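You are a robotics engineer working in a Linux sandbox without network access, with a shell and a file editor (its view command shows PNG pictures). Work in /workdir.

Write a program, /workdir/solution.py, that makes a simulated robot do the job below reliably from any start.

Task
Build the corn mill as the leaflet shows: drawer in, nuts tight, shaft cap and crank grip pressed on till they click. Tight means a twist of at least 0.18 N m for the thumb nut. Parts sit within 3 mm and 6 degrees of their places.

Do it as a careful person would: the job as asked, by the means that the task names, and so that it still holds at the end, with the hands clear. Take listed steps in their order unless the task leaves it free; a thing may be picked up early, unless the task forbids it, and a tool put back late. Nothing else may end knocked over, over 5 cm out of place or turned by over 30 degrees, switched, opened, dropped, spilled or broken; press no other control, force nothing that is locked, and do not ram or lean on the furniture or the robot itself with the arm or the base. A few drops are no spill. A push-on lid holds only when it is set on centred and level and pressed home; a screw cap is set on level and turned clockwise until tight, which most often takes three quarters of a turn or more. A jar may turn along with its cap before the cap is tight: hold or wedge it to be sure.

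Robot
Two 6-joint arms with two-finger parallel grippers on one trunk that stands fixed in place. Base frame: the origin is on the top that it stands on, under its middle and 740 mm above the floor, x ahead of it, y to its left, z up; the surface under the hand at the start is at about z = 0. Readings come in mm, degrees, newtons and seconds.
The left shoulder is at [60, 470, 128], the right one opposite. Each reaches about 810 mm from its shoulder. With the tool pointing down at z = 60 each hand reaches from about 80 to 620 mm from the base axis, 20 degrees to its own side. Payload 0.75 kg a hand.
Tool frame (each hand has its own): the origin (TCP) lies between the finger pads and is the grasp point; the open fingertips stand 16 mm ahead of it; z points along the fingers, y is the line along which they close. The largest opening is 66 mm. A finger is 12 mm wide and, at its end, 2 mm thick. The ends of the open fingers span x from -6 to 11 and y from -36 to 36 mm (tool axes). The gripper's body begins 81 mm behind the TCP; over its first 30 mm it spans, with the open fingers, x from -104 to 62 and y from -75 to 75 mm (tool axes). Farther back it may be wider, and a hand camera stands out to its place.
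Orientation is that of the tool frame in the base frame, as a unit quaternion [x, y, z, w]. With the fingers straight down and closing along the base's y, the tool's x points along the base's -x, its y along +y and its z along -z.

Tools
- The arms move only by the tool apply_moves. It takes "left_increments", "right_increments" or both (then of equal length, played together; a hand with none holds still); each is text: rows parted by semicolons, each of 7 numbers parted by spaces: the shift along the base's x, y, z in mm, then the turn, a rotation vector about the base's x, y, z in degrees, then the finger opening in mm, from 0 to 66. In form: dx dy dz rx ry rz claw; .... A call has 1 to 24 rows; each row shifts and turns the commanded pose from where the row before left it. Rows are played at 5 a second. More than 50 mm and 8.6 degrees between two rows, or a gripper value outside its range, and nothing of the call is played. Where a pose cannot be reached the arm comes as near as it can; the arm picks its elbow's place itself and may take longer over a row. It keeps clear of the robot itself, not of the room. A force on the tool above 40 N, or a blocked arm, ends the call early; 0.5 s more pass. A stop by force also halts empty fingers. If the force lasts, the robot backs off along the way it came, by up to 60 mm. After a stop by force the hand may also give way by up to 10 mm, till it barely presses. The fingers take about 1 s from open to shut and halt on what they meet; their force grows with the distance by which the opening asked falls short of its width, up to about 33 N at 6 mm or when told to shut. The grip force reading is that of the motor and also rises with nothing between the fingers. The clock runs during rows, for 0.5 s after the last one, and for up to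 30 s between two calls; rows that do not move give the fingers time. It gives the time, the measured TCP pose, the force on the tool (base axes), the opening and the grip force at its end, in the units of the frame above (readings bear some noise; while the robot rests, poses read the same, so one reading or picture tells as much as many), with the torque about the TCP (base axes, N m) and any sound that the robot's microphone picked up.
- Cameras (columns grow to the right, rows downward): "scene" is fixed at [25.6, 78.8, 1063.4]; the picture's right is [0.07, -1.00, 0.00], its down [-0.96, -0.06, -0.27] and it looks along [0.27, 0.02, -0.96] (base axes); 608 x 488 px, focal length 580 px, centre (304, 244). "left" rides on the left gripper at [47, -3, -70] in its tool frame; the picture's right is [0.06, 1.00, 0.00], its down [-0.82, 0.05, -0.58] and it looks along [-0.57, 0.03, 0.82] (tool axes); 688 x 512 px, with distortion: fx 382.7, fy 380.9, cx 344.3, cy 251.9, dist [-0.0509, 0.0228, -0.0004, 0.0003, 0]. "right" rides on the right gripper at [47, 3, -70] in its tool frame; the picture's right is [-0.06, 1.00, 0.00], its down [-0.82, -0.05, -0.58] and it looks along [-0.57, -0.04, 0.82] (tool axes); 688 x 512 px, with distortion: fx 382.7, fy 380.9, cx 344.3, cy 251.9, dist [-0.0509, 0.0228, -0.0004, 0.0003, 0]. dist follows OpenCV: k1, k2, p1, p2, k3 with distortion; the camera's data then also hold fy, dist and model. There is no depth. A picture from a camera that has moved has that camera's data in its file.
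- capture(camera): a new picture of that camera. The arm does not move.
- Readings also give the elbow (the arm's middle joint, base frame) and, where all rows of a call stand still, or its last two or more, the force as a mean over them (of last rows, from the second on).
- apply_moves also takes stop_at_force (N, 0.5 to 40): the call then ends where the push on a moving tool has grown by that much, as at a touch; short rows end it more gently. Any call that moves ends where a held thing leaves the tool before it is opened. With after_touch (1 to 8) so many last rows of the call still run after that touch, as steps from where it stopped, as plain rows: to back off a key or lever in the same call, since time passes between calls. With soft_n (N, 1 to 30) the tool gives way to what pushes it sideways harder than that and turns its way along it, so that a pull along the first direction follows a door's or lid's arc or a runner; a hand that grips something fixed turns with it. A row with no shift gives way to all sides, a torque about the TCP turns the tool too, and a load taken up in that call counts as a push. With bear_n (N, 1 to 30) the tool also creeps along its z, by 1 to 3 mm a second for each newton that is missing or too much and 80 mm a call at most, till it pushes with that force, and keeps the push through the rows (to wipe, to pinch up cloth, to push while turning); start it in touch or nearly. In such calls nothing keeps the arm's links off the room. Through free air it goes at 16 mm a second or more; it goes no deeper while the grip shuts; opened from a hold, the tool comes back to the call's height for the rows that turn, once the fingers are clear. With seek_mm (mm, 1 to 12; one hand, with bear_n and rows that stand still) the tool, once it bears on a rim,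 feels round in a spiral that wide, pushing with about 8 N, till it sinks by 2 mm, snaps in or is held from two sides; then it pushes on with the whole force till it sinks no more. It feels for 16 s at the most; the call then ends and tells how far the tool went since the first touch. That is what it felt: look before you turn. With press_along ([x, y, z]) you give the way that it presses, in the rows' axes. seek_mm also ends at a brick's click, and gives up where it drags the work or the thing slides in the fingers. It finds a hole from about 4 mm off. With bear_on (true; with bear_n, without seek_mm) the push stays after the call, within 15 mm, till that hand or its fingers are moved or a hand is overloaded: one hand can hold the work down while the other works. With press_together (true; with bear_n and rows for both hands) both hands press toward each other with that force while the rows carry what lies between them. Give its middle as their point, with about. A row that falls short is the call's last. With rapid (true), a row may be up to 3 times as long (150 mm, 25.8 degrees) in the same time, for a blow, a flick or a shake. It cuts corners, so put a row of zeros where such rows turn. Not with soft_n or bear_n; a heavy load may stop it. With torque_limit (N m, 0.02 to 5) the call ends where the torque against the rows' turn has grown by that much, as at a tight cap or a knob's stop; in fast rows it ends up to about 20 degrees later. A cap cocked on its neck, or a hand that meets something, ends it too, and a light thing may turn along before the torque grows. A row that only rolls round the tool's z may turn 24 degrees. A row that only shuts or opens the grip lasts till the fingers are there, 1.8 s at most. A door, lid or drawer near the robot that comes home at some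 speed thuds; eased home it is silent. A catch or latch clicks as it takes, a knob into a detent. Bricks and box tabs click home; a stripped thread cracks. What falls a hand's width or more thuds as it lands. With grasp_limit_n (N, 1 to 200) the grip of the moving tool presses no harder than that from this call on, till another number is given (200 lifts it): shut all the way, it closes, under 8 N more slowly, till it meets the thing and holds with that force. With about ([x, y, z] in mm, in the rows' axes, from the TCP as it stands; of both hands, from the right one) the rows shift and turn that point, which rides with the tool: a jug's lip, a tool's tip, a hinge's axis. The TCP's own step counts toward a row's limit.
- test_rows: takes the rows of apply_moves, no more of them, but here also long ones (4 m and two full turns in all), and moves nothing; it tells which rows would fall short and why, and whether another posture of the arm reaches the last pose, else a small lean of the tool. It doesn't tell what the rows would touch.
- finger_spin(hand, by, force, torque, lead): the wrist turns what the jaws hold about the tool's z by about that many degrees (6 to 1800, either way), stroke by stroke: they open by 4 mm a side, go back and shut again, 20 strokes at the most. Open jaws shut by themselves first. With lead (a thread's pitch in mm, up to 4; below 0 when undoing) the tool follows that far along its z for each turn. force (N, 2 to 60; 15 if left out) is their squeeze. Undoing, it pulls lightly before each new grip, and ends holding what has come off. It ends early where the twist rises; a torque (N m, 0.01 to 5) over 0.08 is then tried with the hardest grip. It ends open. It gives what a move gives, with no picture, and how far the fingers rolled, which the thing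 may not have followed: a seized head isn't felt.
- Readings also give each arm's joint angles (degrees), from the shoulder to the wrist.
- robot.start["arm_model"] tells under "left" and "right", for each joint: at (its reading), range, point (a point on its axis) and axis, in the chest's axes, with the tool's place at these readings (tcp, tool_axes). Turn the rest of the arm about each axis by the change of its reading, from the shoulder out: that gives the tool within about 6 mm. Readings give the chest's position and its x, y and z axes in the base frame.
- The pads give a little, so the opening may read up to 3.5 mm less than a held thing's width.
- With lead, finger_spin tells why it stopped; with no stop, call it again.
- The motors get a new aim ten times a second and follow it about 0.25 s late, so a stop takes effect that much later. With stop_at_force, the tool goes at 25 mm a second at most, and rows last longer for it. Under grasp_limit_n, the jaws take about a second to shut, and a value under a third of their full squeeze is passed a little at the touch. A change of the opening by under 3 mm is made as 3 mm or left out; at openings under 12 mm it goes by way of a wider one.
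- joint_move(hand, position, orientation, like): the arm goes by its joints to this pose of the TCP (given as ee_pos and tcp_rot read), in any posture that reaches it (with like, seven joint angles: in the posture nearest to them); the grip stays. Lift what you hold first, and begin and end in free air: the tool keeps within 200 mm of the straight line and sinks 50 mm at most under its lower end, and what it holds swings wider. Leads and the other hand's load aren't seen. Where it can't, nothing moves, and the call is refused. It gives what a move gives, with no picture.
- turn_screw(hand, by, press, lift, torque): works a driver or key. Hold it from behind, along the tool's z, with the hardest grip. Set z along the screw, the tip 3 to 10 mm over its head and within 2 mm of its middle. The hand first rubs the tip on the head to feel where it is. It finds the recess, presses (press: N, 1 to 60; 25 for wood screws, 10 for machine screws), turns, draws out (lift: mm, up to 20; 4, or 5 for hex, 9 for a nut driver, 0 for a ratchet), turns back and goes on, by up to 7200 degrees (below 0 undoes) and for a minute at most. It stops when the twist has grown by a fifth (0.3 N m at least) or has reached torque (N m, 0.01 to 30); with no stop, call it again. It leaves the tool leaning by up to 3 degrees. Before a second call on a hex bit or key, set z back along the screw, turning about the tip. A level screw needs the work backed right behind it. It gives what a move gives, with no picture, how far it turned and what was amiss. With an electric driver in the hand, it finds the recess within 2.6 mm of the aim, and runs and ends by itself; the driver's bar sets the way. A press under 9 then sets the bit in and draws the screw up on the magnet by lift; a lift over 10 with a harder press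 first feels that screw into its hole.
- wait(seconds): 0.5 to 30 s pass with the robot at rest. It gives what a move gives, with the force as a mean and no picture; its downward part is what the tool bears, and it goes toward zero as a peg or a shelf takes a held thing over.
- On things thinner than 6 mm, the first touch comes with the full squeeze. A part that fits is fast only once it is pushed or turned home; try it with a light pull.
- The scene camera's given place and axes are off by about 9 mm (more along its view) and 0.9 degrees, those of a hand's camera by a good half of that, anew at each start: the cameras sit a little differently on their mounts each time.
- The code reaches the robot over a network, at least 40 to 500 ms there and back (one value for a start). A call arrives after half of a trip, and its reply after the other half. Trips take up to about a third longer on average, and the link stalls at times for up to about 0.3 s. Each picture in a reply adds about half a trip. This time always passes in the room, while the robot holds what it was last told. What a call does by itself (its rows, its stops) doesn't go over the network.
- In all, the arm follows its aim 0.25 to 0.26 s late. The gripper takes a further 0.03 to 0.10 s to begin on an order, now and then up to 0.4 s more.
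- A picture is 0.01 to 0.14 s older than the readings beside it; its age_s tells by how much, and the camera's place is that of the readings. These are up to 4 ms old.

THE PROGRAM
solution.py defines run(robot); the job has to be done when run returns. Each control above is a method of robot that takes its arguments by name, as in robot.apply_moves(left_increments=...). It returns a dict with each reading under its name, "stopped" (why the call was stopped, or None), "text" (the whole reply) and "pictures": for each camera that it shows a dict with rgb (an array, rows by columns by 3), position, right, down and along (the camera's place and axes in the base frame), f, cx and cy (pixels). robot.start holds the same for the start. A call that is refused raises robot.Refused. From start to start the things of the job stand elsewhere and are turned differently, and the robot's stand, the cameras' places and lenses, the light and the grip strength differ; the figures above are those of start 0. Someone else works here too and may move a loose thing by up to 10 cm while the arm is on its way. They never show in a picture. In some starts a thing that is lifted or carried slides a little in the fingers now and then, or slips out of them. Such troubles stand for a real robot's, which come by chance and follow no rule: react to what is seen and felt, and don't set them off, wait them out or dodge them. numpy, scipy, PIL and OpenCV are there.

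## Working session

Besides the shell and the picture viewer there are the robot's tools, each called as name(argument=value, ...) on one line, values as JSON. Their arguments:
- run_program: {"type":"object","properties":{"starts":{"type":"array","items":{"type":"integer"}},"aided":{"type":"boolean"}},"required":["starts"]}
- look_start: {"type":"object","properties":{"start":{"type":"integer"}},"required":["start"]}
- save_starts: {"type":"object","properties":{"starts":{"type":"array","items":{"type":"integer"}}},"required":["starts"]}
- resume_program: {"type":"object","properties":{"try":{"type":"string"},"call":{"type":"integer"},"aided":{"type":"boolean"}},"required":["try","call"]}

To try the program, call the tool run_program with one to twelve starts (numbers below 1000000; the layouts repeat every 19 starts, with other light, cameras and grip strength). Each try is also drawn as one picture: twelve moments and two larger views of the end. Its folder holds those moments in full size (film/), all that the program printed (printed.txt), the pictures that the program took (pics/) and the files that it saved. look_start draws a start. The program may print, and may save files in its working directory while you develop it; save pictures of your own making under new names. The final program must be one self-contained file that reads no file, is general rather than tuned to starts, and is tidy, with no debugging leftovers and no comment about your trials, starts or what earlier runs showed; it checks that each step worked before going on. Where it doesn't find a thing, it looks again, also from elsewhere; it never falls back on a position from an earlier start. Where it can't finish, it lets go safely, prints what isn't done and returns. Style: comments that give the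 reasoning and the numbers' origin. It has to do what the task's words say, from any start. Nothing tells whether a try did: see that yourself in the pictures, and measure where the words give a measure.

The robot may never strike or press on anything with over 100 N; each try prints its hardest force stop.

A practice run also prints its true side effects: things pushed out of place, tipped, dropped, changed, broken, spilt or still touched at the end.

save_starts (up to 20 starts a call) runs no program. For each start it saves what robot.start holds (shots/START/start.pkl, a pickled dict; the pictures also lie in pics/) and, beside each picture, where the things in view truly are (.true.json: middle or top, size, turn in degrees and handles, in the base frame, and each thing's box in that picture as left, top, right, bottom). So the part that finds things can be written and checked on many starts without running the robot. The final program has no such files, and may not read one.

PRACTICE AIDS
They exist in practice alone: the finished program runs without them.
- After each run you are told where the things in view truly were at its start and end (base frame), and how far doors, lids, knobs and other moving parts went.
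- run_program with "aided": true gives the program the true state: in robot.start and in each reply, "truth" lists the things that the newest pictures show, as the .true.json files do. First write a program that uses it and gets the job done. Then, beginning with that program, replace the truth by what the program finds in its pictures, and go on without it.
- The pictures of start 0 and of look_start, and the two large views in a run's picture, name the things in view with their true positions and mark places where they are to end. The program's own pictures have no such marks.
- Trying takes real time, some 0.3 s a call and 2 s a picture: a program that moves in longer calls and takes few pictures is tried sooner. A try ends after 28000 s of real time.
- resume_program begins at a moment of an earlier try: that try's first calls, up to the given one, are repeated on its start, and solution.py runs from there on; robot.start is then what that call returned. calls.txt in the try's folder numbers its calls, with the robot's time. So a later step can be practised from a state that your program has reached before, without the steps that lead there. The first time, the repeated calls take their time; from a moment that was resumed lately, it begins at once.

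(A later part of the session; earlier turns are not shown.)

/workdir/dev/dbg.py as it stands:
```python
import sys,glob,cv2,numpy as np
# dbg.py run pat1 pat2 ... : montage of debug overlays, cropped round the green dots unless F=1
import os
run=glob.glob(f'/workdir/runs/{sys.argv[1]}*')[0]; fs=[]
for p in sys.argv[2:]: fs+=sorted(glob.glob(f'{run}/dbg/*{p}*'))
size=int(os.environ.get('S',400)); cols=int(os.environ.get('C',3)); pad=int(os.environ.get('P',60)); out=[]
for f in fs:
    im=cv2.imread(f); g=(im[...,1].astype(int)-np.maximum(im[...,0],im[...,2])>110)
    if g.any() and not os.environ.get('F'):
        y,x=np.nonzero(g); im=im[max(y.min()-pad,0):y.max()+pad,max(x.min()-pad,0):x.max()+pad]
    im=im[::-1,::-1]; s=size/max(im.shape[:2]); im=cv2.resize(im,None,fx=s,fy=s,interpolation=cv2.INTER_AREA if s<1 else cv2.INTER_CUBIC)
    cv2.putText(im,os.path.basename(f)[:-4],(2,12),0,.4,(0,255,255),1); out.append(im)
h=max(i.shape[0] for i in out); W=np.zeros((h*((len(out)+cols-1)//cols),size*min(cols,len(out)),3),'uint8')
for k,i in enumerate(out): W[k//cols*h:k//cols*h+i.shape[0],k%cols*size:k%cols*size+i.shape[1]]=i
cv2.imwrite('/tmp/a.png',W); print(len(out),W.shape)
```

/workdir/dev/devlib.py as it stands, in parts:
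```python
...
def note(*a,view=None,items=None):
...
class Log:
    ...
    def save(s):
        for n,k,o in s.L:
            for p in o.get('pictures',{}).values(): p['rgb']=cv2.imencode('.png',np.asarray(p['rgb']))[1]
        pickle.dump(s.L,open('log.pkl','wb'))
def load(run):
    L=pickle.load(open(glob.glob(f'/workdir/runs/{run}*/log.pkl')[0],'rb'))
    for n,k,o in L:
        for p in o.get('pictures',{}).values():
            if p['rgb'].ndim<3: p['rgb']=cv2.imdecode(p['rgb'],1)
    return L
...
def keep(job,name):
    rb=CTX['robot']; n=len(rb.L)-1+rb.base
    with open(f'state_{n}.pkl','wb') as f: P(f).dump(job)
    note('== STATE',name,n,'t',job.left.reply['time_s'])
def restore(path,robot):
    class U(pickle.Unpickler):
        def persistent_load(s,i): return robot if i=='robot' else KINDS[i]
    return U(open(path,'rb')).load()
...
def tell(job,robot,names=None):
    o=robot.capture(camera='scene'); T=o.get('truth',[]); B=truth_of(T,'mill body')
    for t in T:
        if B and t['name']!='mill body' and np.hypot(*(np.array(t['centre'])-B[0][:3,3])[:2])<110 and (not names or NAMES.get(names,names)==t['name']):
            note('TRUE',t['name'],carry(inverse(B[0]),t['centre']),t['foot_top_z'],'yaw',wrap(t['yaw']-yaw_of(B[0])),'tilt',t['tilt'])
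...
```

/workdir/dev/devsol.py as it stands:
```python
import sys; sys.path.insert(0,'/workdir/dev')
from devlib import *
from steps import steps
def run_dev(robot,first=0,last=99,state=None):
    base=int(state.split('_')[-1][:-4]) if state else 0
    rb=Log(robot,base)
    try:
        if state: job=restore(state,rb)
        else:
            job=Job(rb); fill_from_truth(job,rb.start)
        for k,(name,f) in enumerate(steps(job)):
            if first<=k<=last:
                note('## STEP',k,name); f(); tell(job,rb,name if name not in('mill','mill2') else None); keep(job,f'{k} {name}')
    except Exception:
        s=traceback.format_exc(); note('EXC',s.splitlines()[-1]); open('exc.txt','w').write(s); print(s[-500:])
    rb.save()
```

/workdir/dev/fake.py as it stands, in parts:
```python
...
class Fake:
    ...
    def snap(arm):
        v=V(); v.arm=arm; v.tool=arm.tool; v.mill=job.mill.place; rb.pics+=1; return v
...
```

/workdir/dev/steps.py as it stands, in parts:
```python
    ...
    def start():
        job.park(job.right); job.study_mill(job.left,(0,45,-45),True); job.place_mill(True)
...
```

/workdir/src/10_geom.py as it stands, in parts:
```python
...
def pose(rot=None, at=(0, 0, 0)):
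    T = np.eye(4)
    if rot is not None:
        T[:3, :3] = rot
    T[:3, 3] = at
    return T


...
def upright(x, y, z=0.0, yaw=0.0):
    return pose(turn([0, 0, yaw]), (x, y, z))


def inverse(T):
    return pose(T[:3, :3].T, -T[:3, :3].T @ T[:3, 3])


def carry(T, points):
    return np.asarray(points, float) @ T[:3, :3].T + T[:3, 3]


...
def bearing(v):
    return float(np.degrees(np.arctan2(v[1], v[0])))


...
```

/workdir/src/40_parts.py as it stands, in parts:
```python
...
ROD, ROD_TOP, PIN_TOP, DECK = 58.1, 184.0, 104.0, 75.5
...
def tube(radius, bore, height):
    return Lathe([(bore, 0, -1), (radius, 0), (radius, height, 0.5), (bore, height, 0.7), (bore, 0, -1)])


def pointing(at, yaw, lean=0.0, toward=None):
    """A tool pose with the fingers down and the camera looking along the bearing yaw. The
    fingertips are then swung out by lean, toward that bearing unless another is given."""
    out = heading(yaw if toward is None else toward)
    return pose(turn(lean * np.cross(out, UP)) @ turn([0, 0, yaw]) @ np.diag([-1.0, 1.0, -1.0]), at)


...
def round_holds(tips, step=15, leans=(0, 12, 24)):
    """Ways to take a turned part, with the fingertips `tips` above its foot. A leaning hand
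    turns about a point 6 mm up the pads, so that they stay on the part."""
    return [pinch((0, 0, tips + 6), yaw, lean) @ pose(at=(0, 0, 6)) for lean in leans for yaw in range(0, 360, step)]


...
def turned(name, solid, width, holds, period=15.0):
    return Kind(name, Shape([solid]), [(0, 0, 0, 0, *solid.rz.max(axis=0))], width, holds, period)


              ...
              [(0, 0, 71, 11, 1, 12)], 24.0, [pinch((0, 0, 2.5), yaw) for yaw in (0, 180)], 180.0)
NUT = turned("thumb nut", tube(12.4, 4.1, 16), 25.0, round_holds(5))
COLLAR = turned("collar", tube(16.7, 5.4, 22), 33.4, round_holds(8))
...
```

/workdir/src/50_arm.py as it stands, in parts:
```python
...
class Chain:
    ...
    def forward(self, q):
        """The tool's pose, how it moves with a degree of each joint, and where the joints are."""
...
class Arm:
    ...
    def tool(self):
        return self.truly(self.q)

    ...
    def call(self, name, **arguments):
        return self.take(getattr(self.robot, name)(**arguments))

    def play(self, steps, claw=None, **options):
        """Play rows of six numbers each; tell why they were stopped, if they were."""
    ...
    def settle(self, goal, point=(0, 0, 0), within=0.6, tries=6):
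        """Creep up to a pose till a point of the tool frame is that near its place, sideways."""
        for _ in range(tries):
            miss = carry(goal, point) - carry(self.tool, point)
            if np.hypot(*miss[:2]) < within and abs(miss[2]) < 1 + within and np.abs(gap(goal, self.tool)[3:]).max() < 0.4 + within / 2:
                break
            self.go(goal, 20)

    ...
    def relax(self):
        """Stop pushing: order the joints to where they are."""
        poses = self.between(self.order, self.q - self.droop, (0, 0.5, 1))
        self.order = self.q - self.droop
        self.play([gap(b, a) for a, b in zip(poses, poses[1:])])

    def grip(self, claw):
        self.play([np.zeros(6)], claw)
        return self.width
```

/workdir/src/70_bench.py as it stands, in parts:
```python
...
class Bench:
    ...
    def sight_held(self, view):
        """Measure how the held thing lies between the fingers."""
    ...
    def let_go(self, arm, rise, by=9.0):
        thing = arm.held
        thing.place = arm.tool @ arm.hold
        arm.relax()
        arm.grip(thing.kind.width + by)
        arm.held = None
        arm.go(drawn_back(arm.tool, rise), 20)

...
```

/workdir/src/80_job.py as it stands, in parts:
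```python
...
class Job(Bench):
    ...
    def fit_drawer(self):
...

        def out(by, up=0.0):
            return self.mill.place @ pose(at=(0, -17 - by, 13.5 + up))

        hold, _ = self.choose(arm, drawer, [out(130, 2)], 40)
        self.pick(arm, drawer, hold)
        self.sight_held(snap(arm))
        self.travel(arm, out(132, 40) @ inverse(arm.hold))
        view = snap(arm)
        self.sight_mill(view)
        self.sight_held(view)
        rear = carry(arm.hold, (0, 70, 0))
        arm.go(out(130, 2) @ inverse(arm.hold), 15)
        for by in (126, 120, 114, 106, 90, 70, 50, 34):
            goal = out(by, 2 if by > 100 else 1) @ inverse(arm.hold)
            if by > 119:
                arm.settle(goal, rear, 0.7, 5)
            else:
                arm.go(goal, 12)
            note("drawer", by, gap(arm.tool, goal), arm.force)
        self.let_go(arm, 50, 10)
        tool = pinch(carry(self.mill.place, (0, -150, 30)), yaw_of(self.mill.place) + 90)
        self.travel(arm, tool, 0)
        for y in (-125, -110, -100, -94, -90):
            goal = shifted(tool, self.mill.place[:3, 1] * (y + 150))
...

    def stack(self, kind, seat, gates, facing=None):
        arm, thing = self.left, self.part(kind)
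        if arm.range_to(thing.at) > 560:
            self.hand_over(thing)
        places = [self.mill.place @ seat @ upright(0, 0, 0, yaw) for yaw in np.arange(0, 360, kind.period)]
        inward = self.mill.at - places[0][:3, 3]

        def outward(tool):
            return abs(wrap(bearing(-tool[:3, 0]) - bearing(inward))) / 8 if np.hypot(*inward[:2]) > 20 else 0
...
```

resume_program(try="013_start2", call=256, aided=true)

```text
start 2: the program ran to its end; ended at 623 s after 207 calls; force stops 0; side effects: none; picture: runs/014_start2/film.png
truly, at the start (base frame, mm): mill body middle [351.0, 132.0, 92.0], turned -78.0 degrees; meal drawer middle [427.0, 425.0, 29.0], turned -91.0 degrees; burr spring middle [260.0, -130.0, 11.0], turned -90.0 degrees; burr shaft middle [470.0, -130.0, 67.0], turned -90.0 degrees; ring burr middle [470.0, -192.0, 24.0], turned -90.0 degrees; hopper middle [252.0, 459.0, 36.0], turned 158.0 degrees; brass pillar middle [345.0, -65.0, 43.0], turned -90.0 degrees; brass pillar middle [405.0, -65.0, 43.0], turned -90.0 degrees; mill bridge middle [415.0, 315.0, 10.0], turned -91.0 degrees; shaft collar middle [470.0, -65.0, 15.0], turned -90.0 degrees; crank middle [363.0, -196.0, 16.0], turned -90.0 degrees; thumb nut middle [325.0, -130.0, 12.0], turned -90.0 degrees; thumb nut middle [390.0, -130.0, 12.0], turned -90.0 degrees; crank grip middle [270.0, -65.0, 23.0], turned -90.0 degrees; shaft cap middle [271.0, 328.0, 13.0], turned -91.0 degrees; mill burr tray middle [370.0, -130.0, 10.0], turned -90.0 degrees
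truly, at the end (base frame, mm): mill body middle [259.0, 168.0, 92.0], turned -74.0 degrees; meal drawer middle [239.0, 163.0, 38.0], turned -74.0 degrees; burr shaft middle [257.0, 167.0, 153.0], turned -28.0 degrees; ring burr middle [257.0, 168.0, 96.0], turned -69.0 degrees; hopper middle [257.0, 169.0, 118.0], turned -149.0 degrees; brass pillar middle [272.0, 112.0, 115.0], turned 130.0 degrees; brass pillar middle [240.0, 223.0, 115.0], turned -53.0 degrees; mill bridge middle [256.0, 168.0, 160.0], turned -164.0 degrees; shaft collar middle [469.0, -65.0, 15.0], turned -90.0 degrees; crank middle [362.0, -197.0, 16.0], turned -90.0 degrees; thumb nut middle [325.0, -131.0, 12.0], turned -90.0 degrees; thumb nut middle [390.0, -131.0, 12.0], turned -90.0 degrees; crank grip middle [269.0, -66.0, 23.0], turned -90.0 degrees; shaft cap middle [269.0, 327.0, 13.0], turned -91.0 degrees; dishcloth middle [322.0, -471.0, 18.0], its own corners [[313.0, -383.0, 3.0], [255.0, -506.0, 1.0], [365.0, -566.0, 1.0], [408.0, -357.0, 1.0]], 29% lying open; mill burr tray middle [370.0, -131.0, 10.0], turned -90.0 degrees
```

```bash
cd /workdir; cat runs/014_start2/notes.txt; S=300 C=4 python3 dev/dbg.py 014 hopper pillar bridge
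```

```text
256 ## STEP 6 hopper
260 sight hopper 0.66 142 [-2.4 -0.3 0.8 0.3 -0.1 -0.0]
270 mill 0.89 109 [0.5 0.4 -0.2 -0.0 -0.1 -0.1]
270 held hopper 0.40 86 5.00 [0.3 -4.9 0.5 1.0 0.5 -0.3]
273 over [0.3 -0.4 0.5 0.1 -0.1 0.0]
276 gate 132.50 -2.07 [0.2 0.4 127.4 0.0 0.2 -0.2] [1.0 -0.2 2.7]
277 mill 0.90 99 [-0.2 -0.1 0.0 -0.0 -0.0 0.0]
277 held hopper 0.43 92 5.00 [-0.0 -0.1 -0.1 -0.4 -0.3 0.1]
284 over [0.5 1.6 -0.9 0.3 0.1 0.0]
287 gate 32.50 -2.73 [0.4 0.0 26.8 -0.1 0.0 0.1] [-0.6 1.8 2.1]
292 seat 2.77 [1.1 -0.6 2.8 -0.6 0.0 0.6] [1.3 3.1 17.0]
293 held hopper 0.41 88 5.00 [0.7 0.1 -0.3 -0.2 0.8 -0.1]
293 seated at [1.2 0.5 3.4 -0.6 0.1 0.4]
298 TRUE hopper [-1.5 1.4 118.0] [86.0, 150.0] yaw -75.00 tilt 0
298 == STATE 6 hopper 298 t 401.70
298 ## STEP 7 pillar
301 sight pillar 0.81 90 [-0.6 -0.6 -0.2 0.1 -0.0 0.0]
311 held pillar 0.68 60 15.10 [-2.0 0.1 -0.1 -0.0 -1.4 0.0]
322 sight pillar 0.87 90 [0.1 -4.8 -0.1 -0.1 0.1 -0.0]
336 mill 0.96 193 [0.8 -0.5 -0.0 -0.0 -0.1 -0.0]
336 held pillar 0.85 78 14.30 [0.4 0.2 -1.0 -0.0 -0.3 0.0]
340 over [0.2 0.3 -0.1 -0.1 -0.1 -0.1]
344 gate 108.50 -3.49 [-0.3 -0.2 102.0 -0.1 0.1 -0.0] [-0.3 -1.8 3.4]
349 seat 1.26 [0.1 -0.3 1.3 -0.3 -0.3 -0.0] [1.4 -2.9 10.3]
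350 held pillar 0.78 70 14.30 [-0.7 0.1 -0.5 0.0 -0.9 0.0]
350 seated at [0.3 0.3 1.8 0.3 0.4 -0.0]
355 TRUE brass pillar [57.4 0.1 115.0] [76.0, 154.0] yaw -156.00 tilt 0
355 == STATE 7 pillar 355 t 482.20
355 ## STEP 8 pillar
361 sight pillar 0.82 89 [-1.0 -1.2 -0.4 0.0 -0.1 0.0]
375 held pillar 0.78 69 15.10 [-0.3 0.3 0.1 0.1 -0.2 -0.0]
387 sight pillar 0.89 93 [0.9 -1.3 -0.1 -0.2 0.0 0.0]
397 mill 0.96 185 [-0.2 -0.2 -0.0 0.1 0.1 -0.0]
397 held pillar 0.81 74 14.60 [-0.3 -0.0 -0.4 -0.0 -0.6 -0.0]
403 over [-0.0 0.4 1.1 -0.0 -0.1 -0.1]
405 gate 108.50 6.40 [0.2 0.6 111.9 -0.4 -0.4 0.2] [6.4 -8.1 4.3]
411 seat 1.27 [0.1 0.7 1.3 -0.2 -0.3 -0.0] [-0.5 5.0 20.4]
412 held pillar 0.90 81 14.30 [0.3 -0.2 0.3 0.2 0.4 0.0]
412 seated at [-0.4 0.3 1.1 -0.1 0.2 -0.0]
417 TRUE brass pillar [57.4 0.1 115.0] [76.0, 154.0] yaw -156.00 tilt 0
417 TRUE brass pillar [-58.1 -0.1 115.0] [76.0, 154.0] yaw 21.00 tilt 0
417 == STATE 8 pillar 417 t 568.70
417 ## STEP 9 bridge
421 sight bridge 0.98 219 [-2.3 0.8 -0.0 -0.0 -0.1 1.1]
429 mill 1.00 63 [-0.0 -0.0 -0.2 -0.0 -0.0 -0.0]
429 held bridge 0.99 241 23.80 [-0.7 -0.0 0.2 0.2 -0.8 -0.0]
436 over [0.2 1.1 0.2 -0.0 0.1 -0.0]
440 gate 62.50 -4.47 [-0.6 0.0 55.0 0.0 0.2 -0.2] [-0.1 -0.6 2.2]
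441 mill 0.84 51 [0.2 0.0 -0.2 -0.0 -0.0 -0.1]
441 held bridge 0.98 239 23.80 [0.0 0.0 0.0 0.1 -0.1 0.0]
448 over [0.4 -0.2 -0.1 -0.0 0.1 0.0]
451 gate 30.50 -3.95 [-0.5 -0.6 23.6 0.2 0.2 0.3] [-0.2 1.1 0.2]
457 seat -0.24 [0.2 -0.7 -0.2 -0.2 -0.5 -0.3] [1.9 -2.8 13.0]
458 held bridge 0.70 169 23.80 [-0.1 -0.1 0.5 -0.1 -0.2 -0.2]
458 seated at [0.9 0.3 -0.9 0.5 -0.5 -0.2]
463 TRUE mill bridge [-0.8 0.1 160.0] [154.0, 166.0] yaw -90.00 tilt 0
463 == STATE 9 bridge 463 t 623.00
18 (1500, 1200, 3)
```

View /tmp/a.png

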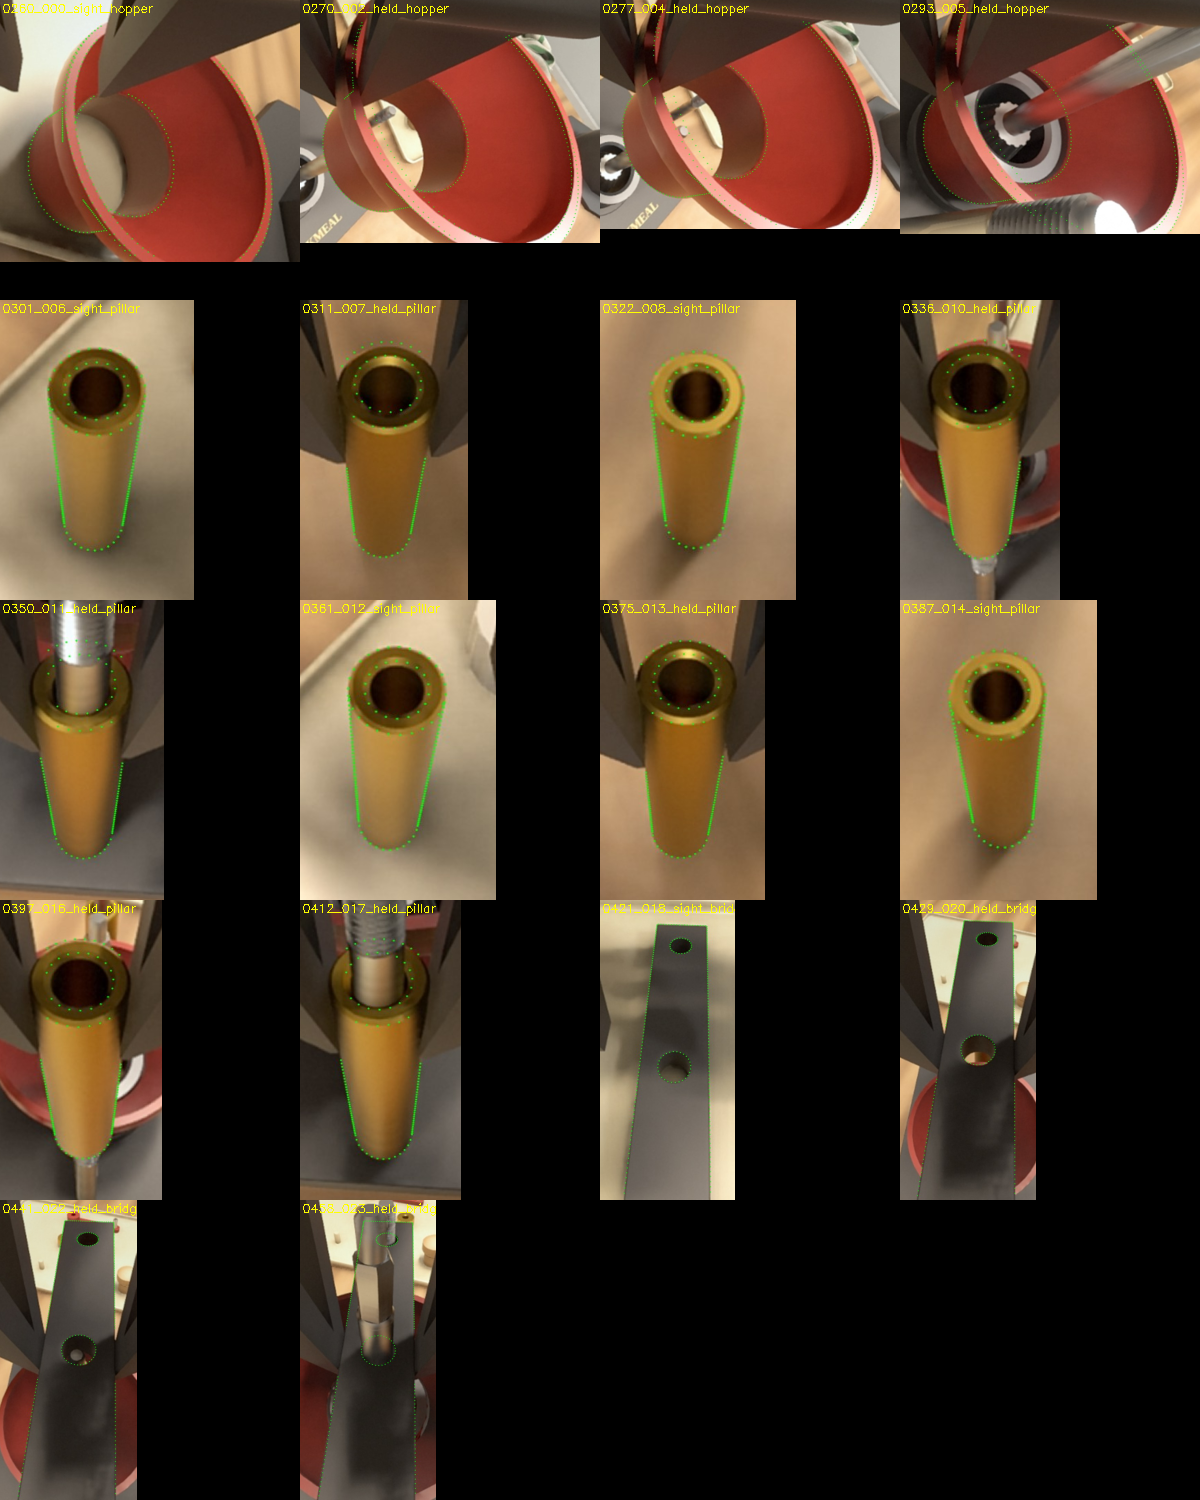

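```bash
cd /workdir; python3 - <<'E'
s=open('src/40_parts.py').read()
s=s.replace('NUT = turned("thumb nut", tube(12.4, 4.1, 16), 25.0, round_holds(5))','NUT = turned("thumb nut", tube(12.4, 4.1, 16), 25.0, [hold @ pose(at=(3.5, 0, 0)) for hold in round_holds(4)])')
open('src/40_parts.py','w').write(s)
s=open('src/80_job.py').read()
old=s[s.index("        view = snap(arm)\n        self.sight_held(view)\n        note(\"seated at\""):]
s=s.replace(old,'''        view = snap(arm)
        self.sight_held(view)
        note("seated at", gap(inverse(self.mill.place) @ view.tool @ arm.hold, seat))
        if not release:
            return
        self.let_go(arm, 25)
        thing.place, thing.fitted = self.mill.place @ seat, True
        snap(arm)
''').replace("def stack(self, kind, seat, gates, facing=None):","def stack(self, kind, seat, gates, release=True):")
open('src/80_job.py','w').write(s)
E
cat >> dev/devsol.py <<'E'
def exp(robot,state,f):
    base=int(state.split('_')[-1][:-4]); rb=Log(robot,base)
    try: f(restore(glob.glob('/workdir/runs/'+state.replace('/','*/'))[0],rb),rb)
    except Exception:
        s=traceback.format_exc(); note('EXC',s.splitlines()[-1]); open('exc.txt','w').write(s); print(s[-500:])
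    rb.save()
def say(r): 
    with open('notes.txt','a') as f: f.write('TEXT '+' | '.join(l for l in r['text'].splitlines() if not l.startswith(('left_','right_','chest')))[:600]+'\n')
def setrole(j,name):
    for p in j.parts:
        if p.kind.name==name: print(p.at,p.fitted)
E
cat > solution.py <<'E'
import sys; sys.path.insert(0,'/workdir/dev')
from devsol import *
def f(job,rb):
    arm=job.left
    job.stack(NUT,upright(ROD,0,170),[14],False); tell(job,rb,'thumb nut'); keep(job,'nut on')
    for k in range(4):
        r=arm.call('finger_spin',hand='left',by=720,force=15,torque=0.3,lead=2); say(r); note(arm.q,carry(inverse(job.mill.place),arm.tool[:3,3]),arm.width,np.array(r['left_wrist_torque'])*100)
        snap(arm); tell(job,rb,'thumb nut')
def run(robot): exp(robot,'014/state_463.pkl',f)
E
```

```text
(no output)
```

resume_program(try="014_start2", call=463, aided=true)

```text
start 2: the program ran to its end; ended at 977 s after 64 calls; force stops 0; side effects: none; picture: runs/015_start2/film.png
truly, at the start (base frame, mm): mill body middle [351.0, 132.0, 92.0], turned -78.0 degrees; meal drawer middle [427.0, 425.0, 29.0], turned -91.0 degrees; burr spring middle [260.0, -130.0, 11.0], turned -90.0 degrees; burr shaft middle [470.0, -130.0, 67.0], turned -90.0 degrees; ring burr middle [470.0, -192.0, 24.0], turned -90.0 degrees; hopper middle [252.0, 459.0, 36.0], turned 158.0 degrees; brass pillar middle [345.0, -65.0, 43.0], turned -90.0 degrees; brass pillar middle [405.0, -65.0, 43.0], turned -90.0 degrees; mill bridge middle [415.0, 315.0, 10.0], turned -91.0 degrees; shaft collar middle [470.0, -65.0, 15.0], turned -90.0 degrees; crank middle [363.0, -196.0, 16.0], turned -90.0 degrees; thumb nut middle [325.0, -130.0, 12.0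], turned -90.0 degrees; thumb nut middle [390.0, -130.0, 12.0], turned -90.0 degrees; crank grip middle [270.0, -65.0, 23.0], turned -90.0 degrees; shaft cap middle [271.0, 328.0, 13.0], turned -91.0 degrees; mill burr tray middle [370.0, -130.0, 10.0], turned -90.0 degrees
truly, at the end (base frame, mm): mill body middle [259.0, 168.0, 92.0], turned -74.0 degrees; meal drawer middle [239.0, 163.0, 38.0], turned -74.0 degrees; burr shaft middle [256.0, 167.0, 153.0], turned -28.0 degrees; ring burr middle [257.0, 168.0, 96.0], turned -69.0 degrees; hopper middle [257.0, 169.0, 118.0], turned -149.0 degrees; brass pillar middle [272.0, 112.0, 115.0], turned 130.0 degrees; brass pillar middle [240.0, 223.0, 115.0], turned -53.0 degrees; mill bridge middle [256.0, 168.0, 160.0], turned -164.0 degrees; shaft collar middle [469.0, -65.0, 15.0], turned -90.0 degrees; crank middle [362.0, -197.0, 16.0], turned -90.0 degrees; thumb nut middle [272.0, 111.0, 178.0], turned -146.0 degrees; thumb nut middle [390.0, -131.0, 12.0], turned -90.0 degrees; crank grip middle [269.0, -66.0, 23.0], turned -90.0 degrees; shaft cap middle [269.0, 327.0, 13.0], turned -91.0 degrees; dishcloth middle [322.0, -471.0, 18.0], its own corners [[313.0, -383.0, 3.0], [255.0, -506.0, 1.0], [365.0, -566.0, 1.0], [408.0, -357.0, 1.0]], 29% lying open; mill burr tray middle [370.0, -131.0, 10.0], turned -90.0 degrees
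```

```bash
cd /workdir; cat runs/015_start2/notes.txt; ls runs/015_start2/pics | tail -12
```

```text
468 sight thumb nut 0.69 70 [-0.4 -1.1 -0.8 0.0 0.0 -0.3]
479 held thumb nut 0.69 61 24.40 [-2.7 -0.2 4.1 -0.1 8.1 0.2]
491 sight thumb nut 0.65 62 [0.1 -2.9 -0.5 0.0 0.0 -0.1]
503 mill 0.97 174 [0.1 -0.3 -0.1 0.1 -0.0 0.0]
503 held thumb nut 0.64 56 24.90 [0.6 -0.2 -0.6 0.3 1.1 0.0]
507 over [0.1 -0.1 -0.7 -0.1 -0.1 0.1]
510 gate 14 -2.41 [0.2 -0.0 8.6 -0.1 0.0 -0.0] [1.5 -4.2 5.2]
513 seat 3.60 [0.5 -0.3 3.6 -0.3 -0.5 0.1] [2.4 -1.8 8.6]
514 held thumb nut 0.57 50 24.90 [-0.2 0.1 0.3 -0.0 0.0 -0.0]
514 seated at [0.7 0.3 3.2 0.4 -0.5 0.1]
515 TRUE thumb nut [58.4 -0.2 181.0] [173.0, 189.0] yaw -166.00 tilt 0
515 == STATE nut on 515 t 696.90
TEXT time_s: 761.7 | fingers rolled: 312.0 | strokes: 4
516 [60.7 13.3 78.7 -3.0 89.2 -174.8] [59.5 1.3 197.9] 66.10 [-12.0 6.0 -3.0]
518 TRUE thumb nut [58.4 -0.2 180.0] [172.0, 188.0] yaw -118.00 tilt 0
TEXT time_s: 837.7 | fingers rolled: 199.0 | strokes: 4
519 [60.8 13.1 78.3 -2.8 89.6 -174.8] [59.2 -0.1 201.0] 66.10 [22.0 1.0 10.0]
521 TRUE thumb nut [58.4 -0.2 180.0] [172.0, 188.0] yaw 40.00 tilt 0
TEXT time_s: 911.8 | fingers rolled: 275.0 | strokes: 4
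522 [60.8 13.4 78.2 -3.1 89.7 -174.8] [59.9 0.7 199.7] 66.10 [21.0 20.0 5.0]
524 TRUE thumb nut [58.4 -0.2 179.0] [171.0, 187.0] yaw 142.00 tilt 0
TEXT time_s: 976.9 | fingers rolled: 218.0 | strokes: 3
525 [60.6 13.6 79.2 -3.1 88.7 -155.0] [59.2 2.1 192.9] 65.50 [-31.0 -8.0 -1.0]
527 TRUE thumb nut [58.4 -0.2 178.0] [170.0, 186.0] yaw -72.00 tilt 0
578_left.json
578_left.png
579_scene.json
579_scene.png
582_left.json
582_left.png
583_scene.json
583_scene.png
586_left.json
586_left.png
587_scene.json
587_scene.png
```

```bash
cd /workdir; sed -n 514,522p runs/015_start2/calls.txt; python3 - <<'E'
s=open('src/50_arm.py').read()
s=s.replace('''    def grip(self, claw):''','''    def roll(self, angle, step=23.5, **options):
        """Turn the hand about its own axis, by the last joint alone."""
        rows = max(1, int(np.ceil(abs(angle) / step)))
        axis = self.chain.forward(self.order)[0][:3, 2]
        self.order = self.order + np.r_[np.zeros(5), angle]
        return self.play([np.r_[0, 0, 0, axis * angle / rows]] * rows + [np.zeros(6)], **options)

    def grip(self, claw):''')
open('src/50_arm.py','w').write(s)
E
cat > solution.py <<'E'
import sys; sys.path.insert(0,'/workdir/dev')
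from devsol import *
def f(job,rb):
    arm=job.left
    def st(x,s=None): note(x,s,'t',arm.reply['time_s'],arm.q,'lag',arm.q-arm.order,carry(inverse(job.mill.place),arm.tool[:3,3]),arm.width,'tq',np.array(arm.reply['left_wrist_torque'])*100,arm.force)
    st('begin'); arm.relax(); 
    for k in range(9):
        s=arm.roll(170-arm.q[5],torque_limit=0.12); st('turned',s); tell(job,rb,'thumb nut')
        if s: say(arm.reply); keep(job,'seated'); break
        arm.grip(33); arm.roll(-170-arm.q[5]); st('back')
        T=arm.tool; at=carry(job.mill.place,(ROD,0,193-1.1*(k+1)))
        arm.settle(pointing(at,bearing(-T[:3,0])),(0,0,10),0.7,3); arm.grip(0); st('shut')
    for k in range(14):
        if arm.q[5]>160: arm.grip(33); arm.roll(-100); arm.grip(0)
        s=arm.roll(3); st('more',s); say(arm.reply); tell(job,rb,'thumb nut')
def run(robot): exp(robot,'015/state_515.pkl',f)
E
```

```text
514 697.0 s capture
515 697.4 s capture
516 761.7 s finger_spin
517 761.8 s capture
518 762.0 s capture
519 837.7 s finger_spin
520 837.8 s capture
521 838.0 s capture
522 911.8 s finger_spin
```

resume_program(try="015_start2", call=515, aided=true)

```text
start 2: the program ran to its end; ended at 705 s after 10 calls; force stops 0; side effects: none; picture: runs/016_start2/film.png
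truly, at the start (base frame, mm): mill body middle [351.0, 132.0, 92.0], turned -78.0 degrees; meal drawer middle [427.0, 425.0, 29.0], turned -91.0 degrees; burr spring middle [260.0, -130.0, 11.0], turned -90.0 degrees; burr shaft middle [470.0, -130.0, 67.0], turned -90.0 degrees; ring burr middle [470.0, -192.0, 24.0], turned -90.0 degrees; hopper middle [252.0, 459.0, 36.0], turned 158.0 degrees; brass pillar middle [345.0, -65.0, 43.0], turned -90.0 degrees; brass pillar middle [405.0, -65.0, 43.0], turned -90.0 degrees; mill bridge middle [415.0, 315.0, 10.0], turned -91.0 degrees; shaft collar middle [470.0, -65.0, 15.0], turned -90.0 degrees; crank middle [363.0, -196.0, 16.0], turned -90.0 degrees; thumb nut middle [325.0, -130.0, 12.0], turned -90.0 degrees; thumb nut middle [390.0, -130.0, 12.0], turned -90.0 degrees; crank grip middle [270.0, -65.0, 23.0], turned -90.0 degrees; shaft cap middle [271.0, 328.0, 13.0], turned -91.0 degrees; mill burr tray middle [370.0, -130.0, 10.0], turned -90.0 degrees
truly, at the end (base frame, mm): mill body middle [259.0, 168.0, 92.0], turned -74.0 degrees; meal drawer middle [239.0, 163.0, 38.0], turned -74.0 degrees; burr shaft middle [256.0, 167.0, 153.0], turned -28.0 degrees; ring burr middle [257.0, 168.0, 96.0], turned -69.0 degrees; hopper middle [257.0, 169.0, 118.0], turned -149.0 degrees; brass pillar middle [272.0, 112.0, 115.0], turned 130.0 degrees; brass pillar middle [240.0, 223.0, 115.0], turned -53.0 degrees; mill bridge middle [256.0, 168.0, 160.0], turned -164.0 degrees; shaft collar middle [469.0, -65.0, 15.0], turned -90.0 degrees; crank middle [362.0, -197.0, 16.0], turned -90.0 degrees; thumb nut middle [272.0, 112.0, 181.0], turned 119.0 degrees; thumb nut middle [390.0, -131.0, 12.0], turned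 -90.0 degrees; crank grip middle [269.0, -66.0, 23.0], turned -90.0 degrees; shaft cap middle [269.0, 327.0, 13.0], turned -91.0 degrees; dishcloth middle [322.0, -471.0, 18.0], its own corners [[313.0, -383.0, 3.0], [255.0, -506.0, 1.0], [365.0, -566.0, 1.0], [408.0, -357.0, 1.0]], 29% lying open; mill burr tray middle [370.0, -131.0, 10.0], turned -90.0 degrees
g(-T[:3,0])),(0,0,10),0.7,3); arm.grip(0); st('shut')
    ~~~~~~~~~~^^^^^^^^^^^^^^^^^^^^^^^^^^^^^^^^^^^^^^^^^^^^^^^
  File "/workdir/src/50_arm.py", line 163, in settle
    self.go(goal, 20)
    ~~~~~~~^^^^^^^^^^
  File "/workdir/src/50_arm.py", line 153, in go
    stopped = self.move(goal, pace, **options)
  File "/workdir/src/50_arm.py", line 148, in move
    raise Trouble(f"the {self.hand} hand cannot reach {np.round(goal[:3, 3])}")
devlib.Trouble: the left hand cannot reach [273. 110. 191.]
```

```bash
cd /workdir; cat runs/016_start2/notes.txt; python3 - <<'E'
import pickle
s=pickle.load(open('/workdir/shots/2/start.pkl','rb')); print(s['arm_model']['left']['range'])
E
```

```text
515 begin None t 696.90 [60.9 12.3 80.9 -3.2 86.7 168.2] lag [0.1 0.1 -1.8 -0.9 2.1 0.2] [59.0 0.3 193.0] 24.90 tq [9.0 39.0 -1.0] [2.4 -1.8 8.6]
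517 turned None t 699.50 [60.9 12.3 80.9 -3.2 86.7 167.4] lag [0.1 1.1 -1.4 -0.8 1.9 -2.5] [58.9 0.2 192.9] 24.90 tq [1.0 27.0 5.0] [3.3 -5.8 -0.8]
518 TRUE thumb nut [58.4 -0.2 181.0] [173.0, 189.0] yaw -167.00 tilt 0
520 back None t 701.50 [61.0 12.3 80.9 -3.3 86.8 175.0] lag [0.2 1.1 -1.4 -0.9 2.0 342.4] [58.3 0.0 193.0] 32.80 tq [-19.0 -23.0 -6.0] [3.3 -6.2 0.2]
521 shut None t 702.50 [60.9 12.3 80.9 -3.2 86.8 175.3] lag [0.1 1.1 -1.4 -0.8 2.0 342.7] [58.2 0.3 193.1] 24.10 tq [20.0 1.0 0.0] [3.0 -6.4 -1.0]
522 turned None t 703.30 [60.9 12.3 80.9 -3.2 86.8 175.3] lag [0.1 1.1 -1.4 -0.8 2.0 348.0] [58.2 0.2 193.1] 24.10 tq [-3.0 -14.0 1.0] [-1.1 2.0 0.3]
523 TRUE thumb nut [57.4 0.1 181.0] [173.0, 189.0] yaw -167.00 tilt 0
525 back None t 705.40 [60.7 12.3 80.9 -2.9 87.1 175.3] lag [-0.1 1.1 -1.4 -0.5 2.3 693.3] [57.5 0.6 193.4] 33.00 tq [-21.0 -26.0 -7.0] [0.1 -0.2 -2.1]
525 EXC devlib.Trouble: the left hand cannot reach [273. 110. 191.]
[[-175.0, 175.0], [-104.0, 70.0], [0.0, 0.0], [2.0, 178.0], [-175.0, 175.0], [-105.0, 126.0], [-175.0, 175.0]]
```

```bash
cd /workdir; sed -i 's/axis = self.chain.forward(self.order)\[0\]\[:3, 2\]/axis = self.chain.forward(self.order)[1][3:, 5]/' src/50_arm.py
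cat > solution.py <<'E'
import sys; sys.path.insert(0,'/workdir/dev')
from devsol import *
def f(job,rb):
    arm=job.left
    def st(x,s=None): note(x,s,'t',arm.reply['time_s'],arm.q[5],'lag',arm.q-arm.order,carry(inverse(job.mill.place),arm.tool[:3,3]),arm.width,'tq',np.array(arm.reply['left_wrist_torque'])*100,arm.force)
    st('begin'); arm.relax(); 
    for k in range(9):
        s=arm.roll(-166-arm.q[5],torque_limit=0.12); st('turned',s); tell(job,rb,'thumb nut')
        if s: say(arm.reply); keep(job,'seated'); break
        arm.grip(33); arm.roll(166-arm.q[5]); st('back')
        T=arm.tool; at=carry(job.mill.place,(ROD,0,193-1.1*(k+1)))
        arm.settle(pointing(at,bearing(-T[:3,0])),(0,0,10),0.7,3); arm.grip(0); st('shut')
    for k in range(14):
        if arm.q[5]<-160: arm.grip(33); arm.roll(100); arm.grip(0)
        s=arm.roll(-3); st('more',s); say(arm.reply); tell(job,rb,'thumb nut')
def run(robot): exp(robot,'015/state_515.pkl',f)
E
```

```text
(no output)
```

resume_program(try="015_start2", call=515, aided=true)

```text
start 2: the program ran to its end; ended at 797 s after 77 calls; force stops 0; side effects: mill nut0 is still touched; picture: runs/017_start2/film.png
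truly, at the start (base frame, mm): mill body middle [351.0, 132.0, 92.0], turned -78.0 degrees; meal drawer middle [427.0, 425.0, 29.0], turned -91.0 degrees; burr spring middle [260.0, -130.0, 11.0], turned -90.0 degrees; burr shaft middle [470.0, -130.0, 67.0], turned -90.0 degrees; ring burr middle [470.0, -192.0, 24.0], turned -90.0 degrees; hopper middle [252.0, 459.0, 36.0], turned 158.0 degrees; brass pillar middle [345.0, -65.0, 43.0], turned -90.0 degrees; brass pillar middle [405.0, -65.0, 43.0], turned -90.0 degrees; mill bridge middle [415.0, 315.0, 10.0], turned -91.0 degrees; shaft collar middle [470.0, -65.0, 15.0], turned -90.0 degrees; crank middle [363.0, -196.0, 16.0], turned -90.0 degrees; thumb nut middle [325.0, -130.0, 12.0], turned -90.0 degrees; thumb nut middle [390.0, -130.0, 12.0], turned -90.0 degrees; crank grip middle [270.0, -65.0, 23.0], turned -90.0 degrees; shaft cap middle [271.0, 328.0, 13.0], turned -91.0 degrees; mill burr tray middle [370.0, -130.0, 10.0], turned -90.0 degrees
truly, at the end (base frame, mm): mill body middle [259.0, 168.0, 92.0], turned -74.0 degrees; meal drawer middle [239.0, 163.0, 38.0], turned -74.0 degrees; burr shaft middle [256.0, 167.0, 153.0], turned -28.0 degrees; ring burr middle [257.0, 168.0, 96.0], turned -70.0 degrees; hopper middle [257.0, 168.0, 118.0], turned -149.0 degrees; brass pillar middle [272.0, 112.0, 115.0], turned 129.0 degrees; brass pillar middle [240.0, 223.0, 115.0], turned -53.0 degrees; mill bridge middle [256.0, 168.0, 160.0], turned -164.0 degrees; shaft collar middle [469.0, -65.0, 15.0], turned -90.0 degrees; crank middle [362.0, -197.0, 16.0], turned -90.0 degrees; thumb nut middle [272.0, 111.0, 174.0], turned 97.0 degrees; thumb nut middle [390.0, -131.0, 12.0], turned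 -90.0 degrees; crank grip middle [269.0, -66.0, 23.0], turned -90.0 degrees; shaft cap middle [269.0, 327.0, 13.0], turned -91.0 degrees; dishcloth middle [322.0, -471.0, 18.0], its own corners [[313.0, -383.0, 3.0], [255.0, -506.0, 1.0], [365.0, -566.0, 1.0], [408.0, -357.0, 1.0]], 29% lying open; mill burr tray middle [370.0, -131.0, 10.0], turned -90.0 degrees
```

```bash
cd /workdir; grep -v "back\|shut" runs/017_start2/notes.txt | sed 's/TRUE thumb nut//' | cut -c1-230
```

```text
515 begin None t 696.90 168.20 lag [0.1 0.1 -1.8 -0.9 2.1 0.2] [59.0 0.3 193.0] 24.90 tq [9.0 39.0 -1.0] [2.4 -1.8 8.6]
517 turned None t 702.70 -165.70 lag [-0.1 1.3 -1.5 -0.6 2.0 0.4] [58.9 0.7 192.1] 24.60 tq [-13.0 -13.0 2.0] [-0.4 1.5 -10.0]
518  [58.4 -0.2 180.0] [172.0, 188.0] yaw -141.00 tilt 0
525 turned None t 716.00 -165.70 lag [0.0 1.0 -1.5 -0.4 2.6 0.6] [58.1 0.2 190.0] 23.80 tq [1.0 39.0 6.0] [-0.8 1.8 0.3]
526  [58.4 -0.2 179.0] [171.0, 187.0] yaw -116.00 tilt 0
533 turned None t 729.40 -166.10 lag [-0.1 0.7 -1.3 -0.4 2.5 0.4] [58.9 0.7 190.3] 23.80 tq [3.0 13.0 7.0] [-2.3 3.6 0.7]
534  [58.4 -0.2 178.0] [170.0, 186.0] yaw -83.00 tilt 0
541 turned None t 742.70 -165.70 lag [-0.2 0.8 -1.3 -0.5 2.8 0.7] [58.1 0.3 187.5] 23.80 tq [26.0 29.0 4.0] [1.0 1.0 1.6]
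542  [58.4 -0.2 177.0] [169.0, 185.0] yaw -45.00 tilt 0
547 turned None t 754.00 -165.80 lag [-0.2 1.5 -0.9 -0.6 2.0 0.6] [58.0 0.7 189.4] 23.80 tq [25.0 20.0 7.0] [0.9 -1.1 -4.8]
548  [57.4 0.1 176.0] [168.0, 184.0] yaw -11.00 tilt 0
555 turned None t 767.50 -165.70 lag [-0.3 1.5 -1.0 -0.4 2.1 0.5] [58.1 0.9 189.4] 23.80 tq [12.0 -7.0 8.0] [0.3 1.0 -4.6]
556  [58.4 -0.2 175.0] [167.0, 183.0] yaw 25.00 tilt 0
563 turned stopped in row 12 (left hand): the torque grew by the amount asked; the commanded pose is now the measured one t 779.90 -50.90 lag [0.0 0.0 0.0 0.0 0.0 0.0] [56.3 1.8 184.1] 24.10 tq [26.0 -6.0 -30.0] [2.4 -3.0 6.0]
564  [58.4 -0.2 174.0] [166.0, 182.0] yaw 173.00 tilt 0
TEXT time_s: 779.9 | left joints allow a turn about the tool's z of: [120.0, -220.0] | stopped in row 12 (left hand): the torque grew by the amount asked; the commanded pose is now the measured one
564 == STATE seated 564 t 779.90
565 more None t 781.10 -50.40 lag [-0.0 -0.0 0.0 0.0 -0.0 3.5] [56.3 1.8 184.1] 23.80 tq [35.0 5.0 18.0] [1.5 -2.1 3.5]
TEXT time_s: 781.1 | left joints allow a turn about the tool's z of: [120.0, -220.0]
566  [58.4 -0.2 174.0] [166.0, 182.0] yaw 173.00 tilt 0
567 more None t 782.30 -53.00 lag [-0.0 -0.0 0.0 0.1 -0.1 3.9] [56.7 1.6 184.1] 23.80 tq [35.0 3.0 19.0] [2.2 -3.5 5.6]
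TEXT time_s: 782.3 | left joints allow a turn about the tool's z of: [120.0, -230.0]
568  [58.4 -0.2 174.0] [166.0, 182.0] yaw 173.00 tilt 0
569 more None t 783.50 -55.60 lag [-0.1 -0.0 0.0 0.3 -0.2 4.3] [56.9 1.6 184.0] 23.80 tq [-26.0 -36.0 24.0] [-4.0 6.2 -0.1]
TEXT time_s: 783.5 | left joints allow a turn about the tool's z of: [110.0, -230.0]
570  [58.4 -0.2 174.0] [166.0, 182.0] yaw 173.00 tilt 0
571 more None t 784.70 -58.30 lag [-0.2 -0.0 0.0 0.6 -0.2 4.6] [57.0 1.5 184.1] 23.80 tq [-19.0 -31.0 37.0] [-3.8 5.0 0.1]
TEXT time_s: 784.7 | left joints allow a turn about the tool's z of: [110.0, -230.0]
572  [58.4 -0.2 174.0] [166.0, 182.0] yaw 173.00 tilt 0
573 more None t 785.90 -60.70 lag [-0.2 0.0 -0.0 0.5 -0.1 5.2] [56.7 1.7 184.1] 23.80 tq [-26.0 -15.0 40.0] [-4.0 5.8 -0.1]
TEXT time_s: 785.9 | left joints allow a turn about the tool's z of: [110.0, -230.0]
574  [58.4 -0.2 174.0] [166.0, 182.0] yaw 173.00 tilt 0
575 more None t 787.10 -64.00 lag [-0.4 -0.0 0.0 0.7 -0.1 4.9] [56.5 2.1 184.1] 24.10 tq [-13.0 -26.0 43.0] [-4.4 6.1 -0.3]
TEXT time_s: 787.1 | left joints allow a turn about the tool's z of: [100.0, -240.0]
576  [58.4 -0.2 174.0] [166.0, 182.0] yaw 172.00 tilt 0
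577 more None t 788.50 -67.10 lag [-0.4 0.0 0.0 0.6 0.0 4.8] [56.1 2.7 184.1] 24.10 tq [-23.0 -14.0 40.0] [-4.6 6.5 0.2]
TEXT time_s: 788.5 | left joints allow a turn about the tool's z of: [100.0, -240.0]
578  [58.4 -0.2 174.0] [166.0, 182.0] yaw 172.00 tilt 0
579 more None t 789.70 -70.30 lag [-0.5 -0.0 0.0 0.7 0.0 4.6] [55.9 3.2 184.1] 24.40 tq [5.0 -15.0 36.0] [-3.8 5.5 -0.9]
TEXT time_s: 789.7 | left joints allow a turn about the tool's z of: [100.0, -240.0]
580  [58.4 -0.2 174.0] [166.0, 182.0] yaw 172.00 tilt 0
581 more None t 790.90 -74.30 lag [-0.7 0.1 -0.1 0.8 -0.0 3.6] [56.1 4.0 184.2] 24.10 tq [-18.0 -25.0 18.0] [-4.9 8.1 0.1]
TEXT time_s: 790.9 | left joints allow a turn about the tool's z of: [100.0, -250.0]
582  [58.4 -0.2 174.0] [166.0, 182.0] yaw 172.00 tilt 0
583 more None t 792.00 -77.60 lag [-0.8 0.1 -0.2 0.8 0.0 3.3] [56.1 4.8 184.2] 23.50 tq [-22.0 -20.0 20.0] [-3.7 9.7 0.5]
TEXT time_s: 792.0 | left joints allow a turn about the tool's z of: [90.0, -250.0]
584  [58.4 -0.2 174.0] [166.0, 182.0] yaw 172.00 tilt 0
585 more None t 793.30 -80.70 lag [-0.9 0.1 -0.2 0.8 0.0 3.2] [56.1 5.5 184.3] 23.20 tq [8.0 6.0 12.0] [-0.9 3.7 0.1]
TEXT time_s: 793.3 | left joints allow a turn about the tool's z of: [90.0, -250.0]
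586  [58.4 -0.2 174.0] [166.0, 182.0] yaw 172.00 tilt 0
587 more None t 794.50 -83.30 lag [-0.9 0.2 -0.2 0.8 -0.0 3.6] [56.2 6.1 184.1] 23.00 tq [16.0 3.0 20.0] [0.1 1.5 -0.4]
TEXT time_s: 794.5 | left joints allow a turn about the tool's z of: [90.0, -260.0]
588  [58.4 -0.2 174.0] [166.0, 182.0] yaw 172.00 tilt 0
589 more None t 795.70 -86.10 lag [-1.0 0.2 -0.2 0.8 -0.1 3.8] [56.3 6.9 184.2] 23.00 tq [23.0 3.0 30.0] [-2.3 5.0 1.0]
TEXT time_s: 795.7 | left joints allow a turn about the tool's z of: [80.0, -260.0]
590  [58.4 -0.2 174.0] [166.0, 182.0] yaw 172.00 tilt 0
591 more None t 796.90 -88.40 lag [-1.1 0.2 -0.2 0.8 -0.1 4.5] [56.4 7.4 184.1] 23.00 tq [17.0 5.0 34.0] [-0.4 5.7 0.6]
TEXT time_s: 796.9 | left joints allow a turn about the tool's z of: [80.0, -260.0]
592  [58.4 -0.2 174.0] [166.0, 182.0] yaw 172.00 tilt 0
```

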